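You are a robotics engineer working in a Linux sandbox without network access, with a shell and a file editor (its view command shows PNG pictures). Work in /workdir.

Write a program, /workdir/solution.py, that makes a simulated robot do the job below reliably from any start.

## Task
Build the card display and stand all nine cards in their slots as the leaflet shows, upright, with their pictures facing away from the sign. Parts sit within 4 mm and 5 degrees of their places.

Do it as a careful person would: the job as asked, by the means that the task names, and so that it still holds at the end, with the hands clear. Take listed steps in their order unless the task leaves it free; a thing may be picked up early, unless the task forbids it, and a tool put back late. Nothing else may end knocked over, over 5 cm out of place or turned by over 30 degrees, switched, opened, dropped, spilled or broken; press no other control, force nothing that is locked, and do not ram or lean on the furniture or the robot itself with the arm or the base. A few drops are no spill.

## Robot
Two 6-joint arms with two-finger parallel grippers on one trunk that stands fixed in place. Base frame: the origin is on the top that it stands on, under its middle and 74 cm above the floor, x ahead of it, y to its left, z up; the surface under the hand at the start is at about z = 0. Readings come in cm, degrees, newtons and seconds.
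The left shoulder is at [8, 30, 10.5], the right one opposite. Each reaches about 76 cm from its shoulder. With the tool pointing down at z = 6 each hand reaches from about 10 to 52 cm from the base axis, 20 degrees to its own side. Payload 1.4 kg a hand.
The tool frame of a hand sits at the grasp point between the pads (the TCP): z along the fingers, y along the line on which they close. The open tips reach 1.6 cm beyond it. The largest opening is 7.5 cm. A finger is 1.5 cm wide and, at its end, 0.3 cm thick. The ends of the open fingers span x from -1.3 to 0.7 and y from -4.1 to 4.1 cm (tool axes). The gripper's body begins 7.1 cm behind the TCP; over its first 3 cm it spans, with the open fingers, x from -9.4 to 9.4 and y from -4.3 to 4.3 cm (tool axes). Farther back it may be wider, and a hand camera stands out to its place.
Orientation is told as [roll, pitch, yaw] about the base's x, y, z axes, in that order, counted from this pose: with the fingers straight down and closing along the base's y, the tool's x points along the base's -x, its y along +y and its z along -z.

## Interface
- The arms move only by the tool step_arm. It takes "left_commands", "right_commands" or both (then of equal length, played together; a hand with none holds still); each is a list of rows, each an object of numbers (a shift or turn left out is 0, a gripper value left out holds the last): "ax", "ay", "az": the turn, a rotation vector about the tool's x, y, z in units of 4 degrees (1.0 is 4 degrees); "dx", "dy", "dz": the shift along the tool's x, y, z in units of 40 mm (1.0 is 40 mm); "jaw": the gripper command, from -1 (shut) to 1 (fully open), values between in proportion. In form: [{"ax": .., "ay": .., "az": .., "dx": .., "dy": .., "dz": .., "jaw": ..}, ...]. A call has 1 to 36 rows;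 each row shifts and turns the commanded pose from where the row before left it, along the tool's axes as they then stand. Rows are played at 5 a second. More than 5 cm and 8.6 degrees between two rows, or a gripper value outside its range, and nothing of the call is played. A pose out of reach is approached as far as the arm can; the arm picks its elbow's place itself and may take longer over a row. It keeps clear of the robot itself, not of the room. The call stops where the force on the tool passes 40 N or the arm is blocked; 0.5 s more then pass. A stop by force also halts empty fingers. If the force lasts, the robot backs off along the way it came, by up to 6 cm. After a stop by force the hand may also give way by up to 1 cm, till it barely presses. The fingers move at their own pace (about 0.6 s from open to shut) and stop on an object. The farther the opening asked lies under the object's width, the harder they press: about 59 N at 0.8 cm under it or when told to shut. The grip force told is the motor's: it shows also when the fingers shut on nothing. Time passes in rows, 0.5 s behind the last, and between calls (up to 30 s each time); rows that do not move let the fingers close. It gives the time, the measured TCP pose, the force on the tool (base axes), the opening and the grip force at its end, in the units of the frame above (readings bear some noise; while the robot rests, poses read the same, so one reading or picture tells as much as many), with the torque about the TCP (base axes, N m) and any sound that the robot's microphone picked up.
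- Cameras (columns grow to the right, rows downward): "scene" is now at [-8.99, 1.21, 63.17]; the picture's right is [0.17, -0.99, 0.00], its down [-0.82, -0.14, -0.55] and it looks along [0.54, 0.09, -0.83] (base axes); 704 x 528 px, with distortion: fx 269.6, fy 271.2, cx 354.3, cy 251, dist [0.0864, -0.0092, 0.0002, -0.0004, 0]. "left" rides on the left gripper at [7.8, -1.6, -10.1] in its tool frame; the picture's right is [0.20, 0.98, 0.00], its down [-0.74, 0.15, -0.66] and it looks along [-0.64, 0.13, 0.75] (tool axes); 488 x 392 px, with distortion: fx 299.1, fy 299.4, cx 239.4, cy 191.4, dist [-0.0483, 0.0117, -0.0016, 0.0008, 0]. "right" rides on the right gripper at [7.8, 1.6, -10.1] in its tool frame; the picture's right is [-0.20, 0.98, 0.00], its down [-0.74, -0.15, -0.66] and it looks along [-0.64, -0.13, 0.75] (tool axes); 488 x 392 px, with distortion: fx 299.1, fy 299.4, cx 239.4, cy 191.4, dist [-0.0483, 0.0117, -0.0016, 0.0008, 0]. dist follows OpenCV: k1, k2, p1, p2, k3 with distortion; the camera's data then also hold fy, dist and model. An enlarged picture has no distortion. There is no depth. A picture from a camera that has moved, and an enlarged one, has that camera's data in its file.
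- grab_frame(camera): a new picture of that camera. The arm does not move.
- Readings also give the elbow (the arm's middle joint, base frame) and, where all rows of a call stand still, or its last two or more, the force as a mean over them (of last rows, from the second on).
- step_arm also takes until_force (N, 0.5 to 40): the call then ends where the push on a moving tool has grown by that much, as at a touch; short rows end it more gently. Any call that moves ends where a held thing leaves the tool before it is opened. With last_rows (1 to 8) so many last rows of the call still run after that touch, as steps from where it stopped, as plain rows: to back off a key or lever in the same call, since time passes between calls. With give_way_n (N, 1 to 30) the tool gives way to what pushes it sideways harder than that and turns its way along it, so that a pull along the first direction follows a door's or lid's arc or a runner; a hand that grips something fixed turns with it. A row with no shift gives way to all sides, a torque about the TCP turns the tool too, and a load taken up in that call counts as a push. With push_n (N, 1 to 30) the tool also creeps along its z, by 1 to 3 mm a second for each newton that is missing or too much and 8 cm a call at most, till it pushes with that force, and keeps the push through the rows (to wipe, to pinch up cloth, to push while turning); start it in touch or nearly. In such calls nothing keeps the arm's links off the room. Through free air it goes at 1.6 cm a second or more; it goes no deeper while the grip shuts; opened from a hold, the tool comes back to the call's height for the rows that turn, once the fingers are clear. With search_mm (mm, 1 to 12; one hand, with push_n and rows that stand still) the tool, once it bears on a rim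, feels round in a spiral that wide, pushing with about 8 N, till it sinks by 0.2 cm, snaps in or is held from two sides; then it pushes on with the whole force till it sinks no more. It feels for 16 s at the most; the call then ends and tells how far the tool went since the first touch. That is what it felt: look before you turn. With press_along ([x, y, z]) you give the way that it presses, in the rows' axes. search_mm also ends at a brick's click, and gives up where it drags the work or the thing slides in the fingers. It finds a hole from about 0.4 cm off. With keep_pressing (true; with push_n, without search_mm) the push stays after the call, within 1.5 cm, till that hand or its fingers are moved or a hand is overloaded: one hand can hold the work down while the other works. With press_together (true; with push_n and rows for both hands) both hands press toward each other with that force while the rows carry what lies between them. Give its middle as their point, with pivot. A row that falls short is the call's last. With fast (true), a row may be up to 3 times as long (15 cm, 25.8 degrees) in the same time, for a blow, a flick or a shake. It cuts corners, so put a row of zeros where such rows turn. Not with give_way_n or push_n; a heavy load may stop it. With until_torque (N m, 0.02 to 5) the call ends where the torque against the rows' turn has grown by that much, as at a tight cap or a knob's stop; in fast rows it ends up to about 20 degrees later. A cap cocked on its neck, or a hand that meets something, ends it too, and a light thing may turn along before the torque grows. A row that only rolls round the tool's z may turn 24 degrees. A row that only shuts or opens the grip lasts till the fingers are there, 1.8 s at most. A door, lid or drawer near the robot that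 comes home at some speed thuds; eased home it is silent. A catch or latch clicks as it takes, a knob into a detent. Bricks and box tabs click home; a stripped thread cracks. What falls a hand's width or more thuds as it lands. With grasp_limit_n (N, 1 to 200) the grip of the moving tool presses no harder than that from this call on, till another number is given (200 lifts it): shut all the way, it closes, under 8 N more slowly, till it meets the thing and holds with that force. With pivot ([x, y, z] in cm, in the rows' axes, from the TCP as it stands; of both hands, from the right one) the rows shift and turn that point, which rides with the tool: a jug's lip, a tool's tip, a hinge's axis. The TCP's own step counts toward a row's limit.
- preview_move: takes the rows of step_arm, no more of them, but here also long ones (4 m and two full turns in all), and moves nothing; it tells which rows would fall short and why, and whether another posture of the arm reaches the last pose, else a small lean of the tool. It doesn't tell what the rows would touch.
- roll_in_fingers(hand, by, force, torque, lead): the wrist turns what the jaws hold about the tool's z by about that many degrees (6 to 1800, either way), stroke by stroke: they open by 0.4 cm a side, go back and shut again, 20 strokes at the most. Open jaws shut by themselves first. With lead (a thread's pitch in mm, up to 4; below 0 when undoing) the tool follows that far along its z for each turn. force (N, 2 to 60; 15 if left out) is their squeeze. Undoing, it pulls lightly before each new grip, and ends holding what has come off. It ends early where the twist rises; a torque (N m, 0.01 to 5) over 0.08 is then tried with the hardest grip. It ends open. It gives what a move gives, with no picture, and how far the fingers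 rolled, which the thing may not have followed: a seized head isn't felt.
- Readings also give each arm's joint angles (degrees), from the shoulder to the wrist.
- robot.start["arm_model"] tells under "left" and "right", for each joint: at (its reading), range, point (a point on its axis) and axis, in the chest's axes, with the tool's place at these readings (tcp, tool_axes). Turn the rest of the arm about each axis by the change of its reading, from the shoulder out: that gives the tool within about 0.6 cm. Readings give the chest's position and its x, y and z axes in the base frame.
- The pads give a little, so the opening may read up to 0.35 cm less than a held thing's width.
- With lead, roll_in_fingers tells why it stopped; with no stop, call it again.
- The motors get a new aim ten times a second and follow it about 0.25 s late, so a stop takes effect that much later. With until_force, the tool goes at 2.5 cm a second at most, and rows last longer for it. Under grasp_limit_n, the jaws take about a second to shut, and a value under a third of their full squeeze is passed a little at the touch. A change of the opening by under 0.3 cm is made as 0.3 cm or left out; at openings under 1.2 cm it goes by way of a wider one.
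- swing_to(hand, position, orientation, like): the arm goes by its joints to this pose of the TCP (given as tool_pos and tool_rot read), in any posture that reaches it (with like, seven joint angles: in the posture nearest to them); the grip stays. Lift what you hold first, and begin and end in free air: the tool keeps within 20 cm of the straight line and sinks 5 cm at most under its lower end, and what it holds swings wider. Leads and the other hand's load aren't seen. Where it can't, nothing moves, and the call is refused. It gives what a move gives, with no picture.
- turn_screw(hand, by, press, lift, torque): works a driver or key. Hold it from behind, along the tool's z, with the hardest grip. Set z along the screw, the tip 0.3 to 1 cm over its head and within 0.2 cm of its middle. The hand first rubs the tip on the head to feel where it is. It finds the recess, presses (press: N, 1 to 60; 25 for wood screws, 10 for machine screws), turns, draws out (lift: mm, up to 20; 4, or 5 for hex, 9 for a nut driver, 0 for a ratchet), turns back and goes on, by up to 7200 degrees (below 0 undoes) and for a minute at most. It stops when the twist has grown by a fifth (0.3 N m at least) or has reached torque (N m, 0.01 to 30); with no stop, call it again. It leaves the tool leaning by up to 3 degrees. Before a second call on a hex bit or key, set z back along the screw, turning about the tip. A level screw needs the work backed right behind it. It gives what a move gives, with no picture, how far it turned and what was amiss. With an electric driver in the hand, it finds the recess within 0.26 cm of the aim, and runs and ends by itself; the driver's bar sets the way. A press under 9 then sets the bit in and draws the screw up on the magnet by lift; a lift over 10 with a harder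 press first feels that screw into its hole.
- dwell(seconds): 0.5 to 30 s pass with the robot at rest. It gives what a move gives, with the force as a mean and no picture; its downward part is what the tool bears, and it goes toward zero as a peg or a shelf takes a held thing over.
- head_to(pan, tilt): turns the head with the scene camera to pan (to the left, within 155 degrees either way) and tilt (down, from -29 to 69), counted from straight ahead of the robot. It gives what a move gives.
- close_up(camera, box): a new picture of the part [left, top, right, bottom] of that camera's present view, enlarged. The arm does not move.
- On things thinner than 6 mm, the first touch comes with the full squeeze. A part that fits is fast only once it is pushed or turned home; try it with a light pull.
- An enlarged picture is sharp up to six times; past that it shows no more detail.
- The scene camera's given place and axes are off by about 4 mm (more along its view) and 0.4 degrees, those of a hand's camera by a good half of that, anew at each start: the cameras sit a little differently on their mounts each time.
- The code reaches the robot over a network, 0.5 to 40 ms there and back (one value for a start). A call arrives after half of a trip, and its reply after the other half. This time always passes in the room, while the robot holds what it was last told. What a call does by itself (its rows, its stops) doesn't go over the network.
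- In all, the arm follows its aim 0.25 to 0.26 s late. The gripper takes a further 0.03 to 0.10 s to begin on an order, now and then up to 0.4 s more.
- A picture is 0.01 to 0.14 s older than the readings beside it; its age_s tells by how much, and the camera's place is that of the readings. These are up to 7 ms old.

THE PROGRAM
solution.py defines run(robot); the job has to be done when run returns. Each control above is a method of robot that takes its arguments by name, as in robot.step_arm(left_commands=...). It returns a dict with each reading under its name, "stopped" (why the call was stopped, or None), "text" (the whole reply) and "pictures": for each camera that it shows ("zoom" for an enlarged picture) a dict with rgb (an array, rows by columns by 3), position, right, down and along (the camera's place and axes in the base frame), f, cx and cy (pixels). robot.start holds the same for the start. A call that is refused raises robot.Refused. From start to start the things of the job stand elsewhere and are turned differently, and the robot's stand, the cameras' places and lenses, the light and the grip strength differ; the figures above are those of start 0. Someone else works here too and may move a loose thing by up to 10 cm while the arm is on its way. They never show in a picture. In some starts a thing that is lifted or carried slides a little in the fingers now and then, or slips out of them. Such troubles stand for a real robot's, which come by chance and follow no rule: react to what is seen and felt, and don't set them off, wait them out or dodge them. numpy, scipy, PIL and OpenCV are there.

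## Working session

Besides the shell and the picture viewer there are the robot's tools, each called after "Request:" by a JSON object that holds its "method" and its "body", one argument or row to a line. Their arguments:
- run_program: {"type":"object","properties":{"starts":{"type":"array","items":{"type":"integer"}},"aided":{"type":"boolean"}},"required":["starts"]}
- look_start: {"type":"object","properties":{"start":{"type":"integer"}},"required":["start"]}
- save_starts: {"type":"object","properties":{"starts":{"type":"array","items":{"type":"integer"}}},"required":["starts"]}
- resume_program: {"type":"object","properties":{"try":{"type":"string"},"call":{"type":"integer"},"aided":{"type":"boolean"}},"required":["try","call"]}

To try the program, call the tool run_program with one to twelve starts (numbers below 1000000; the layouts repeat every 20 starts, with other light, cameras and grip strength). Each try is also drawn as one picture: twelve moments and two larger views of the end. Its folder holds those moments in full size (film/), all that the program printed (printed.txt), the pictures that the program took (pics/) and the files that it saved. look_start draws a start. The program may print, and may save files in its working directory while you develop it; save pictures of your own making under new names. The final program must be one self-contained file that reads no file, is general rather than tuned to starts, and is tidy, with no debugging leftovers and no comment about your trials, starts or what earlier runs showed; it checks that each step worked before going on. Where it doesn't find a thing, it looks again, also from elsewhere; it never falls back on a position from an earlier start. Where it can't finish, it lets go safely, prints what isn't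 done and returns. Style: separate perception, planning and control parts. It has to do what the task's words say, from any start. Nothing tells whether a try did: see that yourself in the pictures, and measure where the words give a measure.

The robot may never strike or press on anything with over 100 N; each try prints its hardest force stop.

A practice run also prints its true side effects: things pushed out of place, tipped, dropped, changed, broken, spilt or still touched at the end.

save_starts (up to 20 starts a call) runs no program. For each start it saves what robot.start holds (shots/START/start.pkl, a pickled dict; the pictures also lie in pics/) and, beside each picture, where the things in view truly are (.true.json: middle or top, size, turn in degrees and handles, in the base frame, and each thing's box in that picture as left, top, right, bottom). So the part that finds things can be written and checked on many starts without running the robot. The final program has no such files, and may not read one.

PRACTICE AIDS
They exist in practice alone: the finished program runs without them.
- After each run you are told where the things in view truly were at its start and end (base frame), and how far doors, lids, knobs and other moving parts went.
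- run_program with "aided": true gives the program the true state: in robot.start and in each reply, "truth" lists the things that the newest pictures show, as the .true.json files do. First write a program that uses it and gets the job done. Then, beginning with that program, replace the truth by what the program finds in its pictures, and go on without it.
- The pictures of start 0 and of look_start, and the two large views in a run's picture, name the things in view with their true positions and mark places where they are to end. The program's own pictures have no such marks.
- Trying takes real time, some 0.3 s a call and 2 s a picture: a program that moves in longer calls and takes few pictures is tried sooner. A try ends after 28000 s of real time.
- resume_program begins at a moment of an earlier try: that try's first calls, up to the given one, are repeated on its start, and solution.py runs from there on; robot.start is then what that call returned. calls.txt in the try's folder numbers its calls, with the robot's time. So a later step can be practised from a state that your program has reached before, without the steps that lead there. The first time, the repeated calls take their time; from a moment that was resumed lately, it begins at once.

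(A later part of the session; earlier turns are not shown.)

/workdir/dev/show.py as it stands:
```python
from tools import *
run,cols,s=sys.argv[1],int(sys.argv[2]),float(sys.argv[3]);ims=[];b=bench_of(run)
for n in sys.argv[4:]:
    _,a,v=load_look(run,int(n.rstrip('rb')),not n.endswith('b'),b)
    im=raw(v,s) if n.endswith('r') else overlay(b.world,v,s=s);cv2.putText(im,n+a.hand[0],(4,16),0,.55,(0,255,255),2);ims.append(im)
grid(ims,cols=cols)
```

Request:
{"method": "resume_program", "body": {
  "try": "014_start1",
  "call": 53
}}

```text
start 1: the program ran to its end; ended at 208 s after 31 calls; force stops 0; side effects: none; picture: runs/015_start1/film.png
truly, at the start (base frame, cm): display base middle [43.4, -8.4, 2.5], turned 133.0 degrees; stepped side middle [22.6, 22.3, 6.2], turned 135.0 degrees; sign post middle [10.3, 9.4, 10.5], turned 135.0 degrees; stepped side middle [19.7, 25.1, 6.2], turned 135.0 degrees; sign post middle [10.5, 15.6, 10.5], turned 135.0 degrees; display sign middle [61.3, -20.8, 2.8], turned -138.0 degrees; card shelf middle [74.3, -35.0, 1.3], turned -138.0 degrees; red tree card middle [24.7, 15.1, 5.0], turned 135.0 degrees; blue star card middle [29.1, 7.0, 5.0], turned 135.0 degrees; yellow bauble card middle [17.1, 7.5, 5.0], turned 135.0 degrees; card shelf middle [69.8, -30.1, 1.3], turned -138.0 degrees; green heart card middle [36.7, 14.6, 5.0], turned 135.0 degrees; pink snowman card middle [28.6, 18.9, 5.0], turned 135.0 degrees; purple wreath card middle [32.9, 10.8, 5.0], turned 135.0 degrees; card shelf middle [65.4, -25.2, 1.3], turned -138.0 degrees; orange gift card middle [25.2, 3.2, 5.0], turned 135.0 degrees
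truly, at the end (base frame, cm): display base middle [43.4, -8.4, 2.5], turned 133.0 degrees; stepped side middle [22.6, 22.3, 6.2], turned 135.0 degrees; sign post middle [10.3, 9.4, 10.5], turned 135.0 degrees; stepped side middle [19.7, 25.1, 6.2], turned 135.0 degrees; sign post middle [10.5, 15.6, 10.5], turned 135.0 degrees; display sign middle [61.3, -20.8, 2.8], turned -138.0 degrees; card shelf middle [74.3, -35.0, 1.3], turned -138.0 degrees; red tree card middle [24.7, 15.1, 5.0], turned 135.0 degrees; blue star card middle [29.1, 7.0, 5.0], turned 135.0 degrees; yellow bauble card middle [17.1, 7.5, 5.0], turned 135.0 degrees; card shelf middle [69.8, -30.1, 1.3], turned -138.0 degrees; green heart card middle [36.7, 14.6, 5.0], turned 135.0 degrees; pink snowman card middle [28.6, 18.9, 5.0], turned 135.0 degrees; purple wreath card middle [32.9, 10.8, 5.0], turned 135.0 degrees; card shelf middle [65.4, -25.2, 1.3], turned -138.0 degrees; orange gift card middle [25.2, 3.2, 5.0], turned 135.0 degrees
```

```bash
cd /workdir && cat runs/$(ls runs | tail -1)/log.txt
```

```text
  [55] look right base 18/0.64 green tray 520/0.94
closeup [ 59.45 -31.3    2.02] [-0.03  0.02  1.  ]
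  [56] look right green tray 176/0.63
  [58] look right base 100/0.93 green tray 515/0.91
closeup [ 59.41 -31.12   1.99] [-0.55 -0.39  0.74]
  [59] look right green tray 207/0.68
  [61] look right green tray 604/0.94
closeup [ 59.36 -31.09   2.01] [-0.31  0.35  0.88]
  [62] look right green tray 221/0.64
  [64] look right base 135/0.96 green tray 359/1.00
closeup [ 50.14 -18.92   2.13] [-0.46 -0.51  0.73]
  [65] look right base 105/0.74X
  [70] look right white tray 206/0.84
closeup [38.12 52.04 13.49] [ 0.04 -0.97  0.22]
  [71] look right white tray 23/1.00
  [75] look right white tray 93/0.93
closeup [38.09 52.03 13.44] [ 0.02 -0.96  0.26]
  [76] look right white tray 60/0.95
no view [47.5  55.9  18.68]
no view [44.62 59.8  18.42]
no view [44.61 59.82 18.41]
```

```bash
cd /workdir; wc -l src/*.py dev/*.py; ls runs; cd dev; python3 show.py 015 2 1 56r 59r 62r 65r
```

```text
   22 src/00_head.py
   65 src/10_geometry.py
  240 src/20_kit.py
  138 src/30_kinematics.py
  539 src/40_perception.py
  218 src/50_planning.py
   71 src/60_control.py
  104 src/70_task.py
    5 dev/build.py
   30 dev/fr.py
   37 dev/kin.py
   29 dev/lay.py
   21 dev/rect.py
   13 dev/sheet.py
    6 dev/show.py
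   25 dev/t1.py
   20 dev/t2.py
   14 dev/t3.py
   33 dev/t4.py
    9 dev/t5.py
    9 dev/t6.py
   38 dev/tools.py
   67 dev/vis0.py
   61 dev/x_common.py
   28 dev/x_meas.py
   25 dev/x_meas2.py
   34 dev/x_survey.py
 1901 total
002_start1
003_start2
004_start16
005_start16
006_start10
006_start9
007_start9
008_start6
009_start9
010_start23
011_start2
012_start0
012_start13
012_start2
012_start27
013_start1
014_start1
015_start1
```

```bash
cd /workdir; cat src/00_head.py src/10_geometry.py src/20_kit.py
```

```text
"""Build the card display and stand the nine cards in it.

The program has these parts, in this order:
  geometry    rigid motions
  kit         the shapes of the parts, and the leaflet's plan
  kinematics  the arms and the room that they take
  perception  a filter that fits the shapes to the edges in the hand cameras' pictures,
              and so learns both where the parts are and how the arms' readings err
  planning    grasps, viewpoints and paths that keep clear of everything
  control     joint moves that make up for the joints' friction
  task        the steps of the leaflet, each checked before the next

Lengths are in cm. Joint angles are in degrees, other angles in radians.
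"""
import itertools

import cv2
import numpy as np
from scipy import ndimage
from scipy.spatial import ConvexHull
from scipy.spatial.transform import Rotation


# ======================================================================================
# Geometry
# ======================================================================================

DEG = np.pi / 180
X, Y, Z = np.eye(3)


def unit(v):
    return v / np.maximum(np.linalg.norm(v, axis=-1, keepdims=True), 1e-12)


def pose(position=(0, 0, 0), turn=(0, 0, 0)):
    """The 4x4 pose with this position and rotation vector; either may be a stack."""
    position, turn = np.broadcast_arrays(np.asarray(position, float), np.asarray(turn, float))
    result = np.zeros(position.shape[:-1] + (4, 4))
    rotations = Rotation.from_rotvec(turn.reshape(-1, 3).copy()).as_matrix()
    result[..., :3, :3] = rotations.reshape(turn.shape + (3,))
    result[..., :3, 3] = position
    result[..., 3, 3] = 1
    return result


def from_axes(x, y, z, position):
    columns = np.stack(np.broadcast_arrays(x, y, z, position), -1)
    result = np.zeros(columns.shape[:-2] + (4, 4))
    result[..., :3, :] = columns
    result[..., 3, 3] = 1
    return result


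def inverse(p):
    return np.linalg.inv(p)


def transform(p, points):
    """Points (n, 3) moved by a pose or by each of a stack of poses."""
    return points @ np.swapaxes(p[..., :3, :3], -1, -2) + p[..., None, :3, 3]


def turn_of(p):
    return Rotation.from_matrix(p[..., :3, :3]).as_rotvec()


def yaw_of(p):
    return np.arctan2(p[1, 0], p[0, 0])


def shifted(p, shift):
    """The pose moved along the world's axes."""
    return pose(shift) @ p


def adjoint(p):
    """Takes a twist (turn, shift) from the frame of p to the frame that p is given in."""
    result = np.zeros((6, 6))
    result[:3, :3] = result[3:, 3:] = p[:3, :3]
    result[3:, :3] = np.cross(p[:3, 3], p[:3, :3].T).T
    return result


def line(a, b, count):
    return np.linspace(np.asarray(a, float), np.asarray(b, float), count)


# ======================================================================================
# The kit
# ======================================================================================
# Every part's frame is at the middle of its underside, x across the display, y towards its
# back, z up. Pictures and lettering face -y.

COLOURS = {"wood": (215, 175, 120), "cream": (205, 198, 180), "sign": (165, 45, 45), "mat": (70, 110, 70),
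           "tray": (200, 195, 185), "paper": (205, 198, 185), "ink": (125, 60, 55),
           "red": (150, 30, 35), "blue": (50, 75, 140), "yellow": (190, 155, 45),
           "green": (35, 100, 55), "pink": (205, 130, 140), "purple": (80, 45, 110), "orange": (200, 100, 30),
           "teal": (30, 110, 110), "black": (30, 28, 28)}
PAINTS = list(COLOURS)


def frame_points(half):
    """Points along the edges of a box."""
    grid = np.array(list(itertools.product(*(np.linspace(-h, h, 2 + int(h / 0.9)) for h in half))))
    return grid[np.isclose(np.abs(grid), half).sum(1) >= 2]


class Shape:
    """Boxes that hide and obstruct, edges to fit to pictures, coloured spots to search for, and grips."""

    def __init__(self, paint, symmetry=1):
        self.paint, self.margin = paint, 0.0
        self.turns = pose(turn=np.outer(np.arange(symmetry) * 2 * np.pi / symmetry, Z))
        self.boxes, self.halves, self.edges, self.tubes, self.spots = [], [], [], [], []

    def block(self, low, high, frame=np.eye(4)):
        self.boxes.append(frame @ pose(np.add(low, high) / 2))
        self.halves.append(np.subtract(high, low) / 2)

    def holds(self, points, closing, thickness, middle):
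        """Tool poses that pinch the part at these points, leaning every way in its plane."""
        self.thickness, self.middle = thickness, np.array(middle, float)
        leans = np.arange(-90, 91, 6)[:, None] * DEG
        z = np.sin(leans) * np.cross(closing, Z) - np.cos(leans) * Z
        self.grips = np.concatenate([from_axes(np.cross(y, z), y, z, point)
                                     for point in np.array(points, float) for y in (closing, -closing)])

    def edge(self, a, b, face, other_face, paint=None, hole=False, weight=1.0):
        self.edges.append(np.r_[a, b, face, other_face, PAINTS.index(paint or self.paint), hole, weight])

    def prism(self, outline, depth, paint=None):
        """The edges of an outline, anticlockwise about depth, that is drawn out along depth."""
        outline, depth = np.array(outline, float), np.array(depth, float)
        along = unit(np.roll(outline, -1, 0) - outline)
        axis = unit(depth)
        faces = np.cross(along, axis)
        for k, (a, b) in enumerate(zip(outline, np.roll(outline, -1, 0))):
            for offset, cap in ((0, -axis), (depth, axis)):
                self.edge(a + offset, b + offset, cap, faces[k], paint)
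            if np.cross(along[k - 1], along[k]) @ axis > 0.05:
                self.edge(a, a + depth, faces[k - 1], faces[k], paint)

    def cuboid(self, low, high, paint=None):
        (x0, y0, z0), (x1, y1, z1) = low, high
        self.block(low, high)
        self.prism([(x0, y0, z0), (x1, y0, z0), (x1, y1, z0), (x0, y1, z0)], (0, 0, z1 - z0), paint)

    def hole(self, x, y, z, length, width):
        corners = np.array([(-1, -1), (1, -1), (1, 1), (-1, 1)]) * (length / 2, width / 2) + (x, y)
        for a, b in zip(corners, np.roll(corners, -1, 0)):
            self.edge((*a, z), (*b, z), Z, np.cross(Z, unit(np.r_[b - a, 0])), hole=True)

    def drawing(self, outline, face, paint):
        """An outline on a face, with this paint on its left as it is seen."""
        for a, b in zip(outline, np.roll(outline, -1, 0)):
            self.edge(0.96 * a + 0.04 * b, 0.04 * a + 0.96 * b, face, np.cross(unit(b - a), face), paint, hole=2)

    def cylinder(self, x, y, bottom, top, radius, rim=True):
        self.block((x - radius * 0.85, y - radius * 0.85, bottom), (x + radius * 0.85, y + radius * 0.85, top))
        self.tubes.append((x, y, bottom, top, radius, radius))
        if rim:
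            self.ring(x, y, top, radius, Z)

    def ring(self, x, y, z, radius, face):
        angles = np.linspace(0, 2 * np.pi, 17)
        spokes = np.c_[np.cos(angles), np.sin(angles), 0 * angles] * radius * 1.013
        for a, b in zip(spokes, spokes[1:]):
            self.edge(a + (x, y, z), b + (x, y, z), face, unit(a + b), weight=0.5)

    def patch(self, a, b, count, paint=None, weight=1.0):
        """Spots that have this paint or, with a weight below zero, any other."""
        self.spots += [np.r_[p, PAINTS.index(paint or self.paint), weight] for p in line(a, b, count)]

    def surround(self, x, y, z, weight):
        corners = [(-x, -y, z), (x, -y, z), (x, y, z), (-x, y, z), (-x, -y, z)]
        for a, b in zip(corners, corners[1:]):
            self.patch(a, b, 6, weight=-weight)

    def done(self):
        self.boxes, self.halves = np.array(self.boxes), np.array(self.halves)
        self.skin = np.concatenate([transform(box, frame_points(half)) for box, half in zip(self.boxes, self.halves)])
        self.skin = self.skin[np.unique(np.floor(self.skin / 1.3), axis=0, return_index=True)[1]]
        self.edges = np.array(self.edges).reshape(-1, 15)
        self.spots = np.array(self.spots).reshape(-1, 5)
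        return self


BASE_TOP, SLOT_FLOOR, SLOT_X, SLOT_Y = 2.0, 0.5, 12.0, -1.72
SOCKET_X, SOCKET_Y, SOCKET_TOP, SOCKET_FLOOR = 8.5, 7.6, 5.0, 2.0
STEP_RUN, STEP_TOPS, TAB_HEIGHT, TAB_TIP = 4.5, (3.3, 6.3, 9.3), 1.5, 0.6
SHELF_HEIGHT, CARD_PITCH, CARD_DEPTH = 1.6, 7.3, 1.2
POST_LENGTH, POST_TIP, SIGN_DEPTH = 20.0, 1.0, 2.5
CARD_WIDTH, CARD_THICKNESS, CARD_HEIGHT = 6.4, 0.24, 8.5
TRAY_FLOOR = 0.5


def base_shape():
    shape = Shape("wood")
    shape.cuboid((-14, -10, 0), (14, 10, BASE_TOP))
    for side in (-1, 1):
        shape.hole(side * SLOT_X, SLOT_Y, BASE_TOP, 0.96, 13.56)
        shape.cylinder(side * SOCKET_X, SOCKET_Y, BASE_TOP, SOCKET_TOP, 1.2)
    for y in (-9, -3, 3, 9):
        shape.patch((-13, y, BASE_TOP), (13, y, BASE_TOP), 8)
    shape.surround(16.5, 12.5, BASE_TOP, 0.8)
    return shape.done()


def side_shape():
    shape = Shape("wood")
    outline = [(6.55, 0), (6.75, 0.2), (6.75, STEP_TOPS[2])]
    for step in (2, 1, 0):
        y, z = (step - 1) * STEP_RUN, STEP_TOPS[step]
        shape.block((-0.45, y - STEP_RUN / 2, 0), (0.45, y + STEP_RUN / 2, z))
        shape.block((-0.45, y - 0.7, z), (0.45, y + 0.7, z + TAB_HEIGHT))
        shape.block((-0.25, y - 0.45, z + TAB_HEIGHT), (0.25, y + 0.45, z + TAB_HEIGHT + TAB_TIP))
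        outline += [(y + 0.7, z), (y + 0.7, z + TAB_HEIGHT), (y - 0.7, z + TAB_HEIGHT), (y - 0.7, z),
                    (y - STEP_RUN / 2, z), (y - STEP_RUN / 2, STEP_TOPS[step - 1] if step else 0.2)]
        shape.patch((0, y - 1.5, z), (0, y + 1.5, z), 3)
    shape.prism([(-0.45, y, z) for y, z in outline + [(-6.55, 0)]], (0.9, 0, 0))
    lengths = np.array([edge[3:6] - edge[:3] for edge in shape.edges])
    under_tip = np.array([np.isclose(edge[2], np.add(STEP_TOPS, TAB_HEIGHT)).any() for edge in shape.edges])
    for edge, faint in zip(shape.edges, under_tip & (lengths[:, 2] == 0)):
        edge[14] = 0.0 if faint else 1.0
    shape.holds([(0, 0.3, 5.0), (0, 3.0, 5.0), (0, 4.5, 5.0), (0, 4.5, 7.8), (0, -4.5, 2.8)], X, 0.9, (0, 1.4, 3.7))
    return shape.done()


def shelf_shape():
    shape = Shape("cream", 2)
    shape.cuboid((-13.5, -1.8, 0), (13.5, 1.8, SHELF_HEIGHT))
    for x in (-SLOT_X, SLOT_X):
        shape.hole(x, 0, SHELF_HEIGHT, 1.05, 1.55)
    for x in (-CARD_PITCH, 0, CARD_PITCH):
        shape.hole(x, 0, SHELF_HEIGHT, 6.6, 0.55)
    for y in (-1.2, 1.2):
        shape.patch((-13, y, SHELF_HEIGHT), (13, y, SHELF_HEIGHT), 12)
    shape.holds(list(itertools.product((-12, -9, -6, -3, 0), [0], (1.5, 1.9))), Y, 3.6, (0, 0, 0.8))
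    return shape.done()


def post_shape():
    shape = Shape("wood", 24)
    shape.cylinder(0, 0, 0, POST_LENGTH - POST_TIP, 0.6, rim=False)
    shape.block((-0.4, -0.4, POST_LENGTH - POST_TIP), (0.4, 0.4, POST_LENGTH))
    shape.tubes.append((0, 0, POST_LENGTH - POST_TIP, POST_LENGTH, 0.6, 0.3))
    shape.ring(0, 0, POST_LENGTH, 0.3, Z)
    shape.patch((0, 0, 4), (0, 0, 19), 8)
    shape.holds([(0, 0, z) for z in (8, 11, 14, 17)], Y, 1.2, (0, 0, 10))
    return shape.done()


def sign_shape():
    shape = Shape("sign")
    shape.cuboid((-10.5, -1.1, 0), (10.5, 1.1, 4.5))
    for y in (-0.6, 0.6):
        shape.patch((-10, y, 4.5), (10, y, 4.5), 12)
    shape.holds(list(itertools.product((-9, -6, -3, 0, 3, 6, 9), [0], (2.2, 3.5))), Y, 2.2, (0, 0, 2.25))
    return shape.done()


def card_shape(paint):
    shape = Shape(paint)
    x, y = CARD_WIDTH / 2, CARD_THICKNESS / 2
    shape.cuboid((-x, -y, 0), (x, y, CARD_HEIGHT))
    shape.drawing(np.array([(-2.32, -y, 2.6), (-2.32, -y, 7.6), (2.32, -y, 7.6), (2.32, -y, 2.6)]), -Y, paint)
    shape.patch((-2.8, 0, 8.1), (2.8, 0, 8.1), 5)
    for side in (-2.8, 2.8):
        shape.patch((side, 0, 5), (side, 0, 7), 2)
    shape.holds(list(itertools.product((-2, 0, 2), [0], (4.5, 6, 7.5))), Y, CARD_THICKNESS, (0, 0, 4.25))
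    return shape.done()


# Where the white tray's holders are.
CARD_HOLDERS = [(0, y) for y in (-5.4, 0, 5.4, 10.8)] + [(-8.82, y) for y in (-8.1, -2.7, 2.7, 8.1, 13.5)]
PACKED_CARDS = ["pink", "red", "teal", "yellow", "green", "purple", "blue", "orange", "black"]
SIDE_HOLDERS = [(6.6, -3.5), (10.6, -3.5)]
POST_HOLDERS = [(6.14, 14.3), (10.36, 9.71)]
CARD_HOLDER_FLOOR, HOLDER_TOP, POST_HOLDER_TOP = 0.7, 1.9, 3.5

# Where the parts lie on the green tray.
SHELF_PLACES, SIGN_PLACE = (-6.6, 0, 6.6), -12.6

# The leaflet: the rows from the front, each from the left as seen from the front.
LEAFLET = [["red", "blue", "yellow"], ["green", "pink", "purple"], ["orange", "teal", "black"]]


def white_tray_shape():
    shape = Shape("tray")
    shape.block((-13.8, -12.2, 0), (13.8, 17.8, TRAY_FLOOR))
    for x, y in CARD_HOLDERS:
        shape.cuboid((x - 3.7, y - 0.6, TRAY_FLOOR), (x + 3.7, y + 0.6, HOLDER_TOP), "wood")
    for x, y in SIDE_HOLDERS:
        shape.block((x - 1.0, y - 5.0, TRAY_FLOOR), (x + 1.0, y + 5.0, HOLDER_TOP))
    for x, y in POST_HOLDERS:
        shape.block((x - 1.1, y - 1.1, TRAY_FLOOR), (x + 1.1, y + 1.1, POST_HOLDER_TOP))
    return shape.done()


def green_tray_shape():
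    shape = Shape("mat")
    shape.block((-15.2, -16.0, 0), (15.2, 10.6, TRAY_FLOOR))
    for y in (-15, -9.9, -3.3, 3.3, 9.4):
        shape.patch((-14, y, TRAY_FLOOR), (14, y, TRAY_FLOOR), 8)
    return shape.done()



def leaflet_shape():
    """The leaflet is only in the way; it is known by the red signs and wooden bases drawn on it."""
    shape = Shape("paper")
    lean = pose(turn=-30 * DEG * X)
    shape.block((-21, 0, 0), (21, 0.1, 29.7), lean)
    shape.block((-21, 1, 0), (21, 20, 0.2))
    shape.block((-6, 10, 0), (6, 17, 14))
    shape.margin = 0.7
    shape.prism(transform(lean, np.array([(-21, 0, 0), (-21, 0, 29.7), (21, 0, 29.7), (21, 0, 0)])), 0.1 * lean[:3, 1])
    for paint, x, z, half in (("ink", -14.4, 9.1, 2.2), ("ink", 5.7, 10.15, 2.2), ("ink", 15.2, 8.7, 3.0),
                              ("wood", -15.3, 18.4, 3.0), ("wood", 5, 3.7, 2.5), ("wood", 15.2, 3.5, 3.5)):
        for rise, weight in ((0, 1.0), (3.0 if z > 5 else -2.6, -0.8)):
            shape.patch(*transform(lean, np.array([(x - half, 0, z + rise), (x + half, 0, z + rise)])), 4, paint, weight)
    for paint, outline in (("ink", [(-17.1, 8.75), (-11.8, 8.35), (-11.7, 9.55), (-17.0, 9.95)]),
                           ("ink", [(2.85, 9.75), (8.5, 9.3), (8.6, 10.65), (2.9, 11.1)]),
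                           ("wood", [(10.65, 3.2), (19.7, 3.2), (19.7, 9.45), (10.65, 9.45)])):
        shape.drawing(transform(lean, np.array([(x, 0, z) for x, z in outline])), -lean[:3, 1], paint)
    return shape.done()
```

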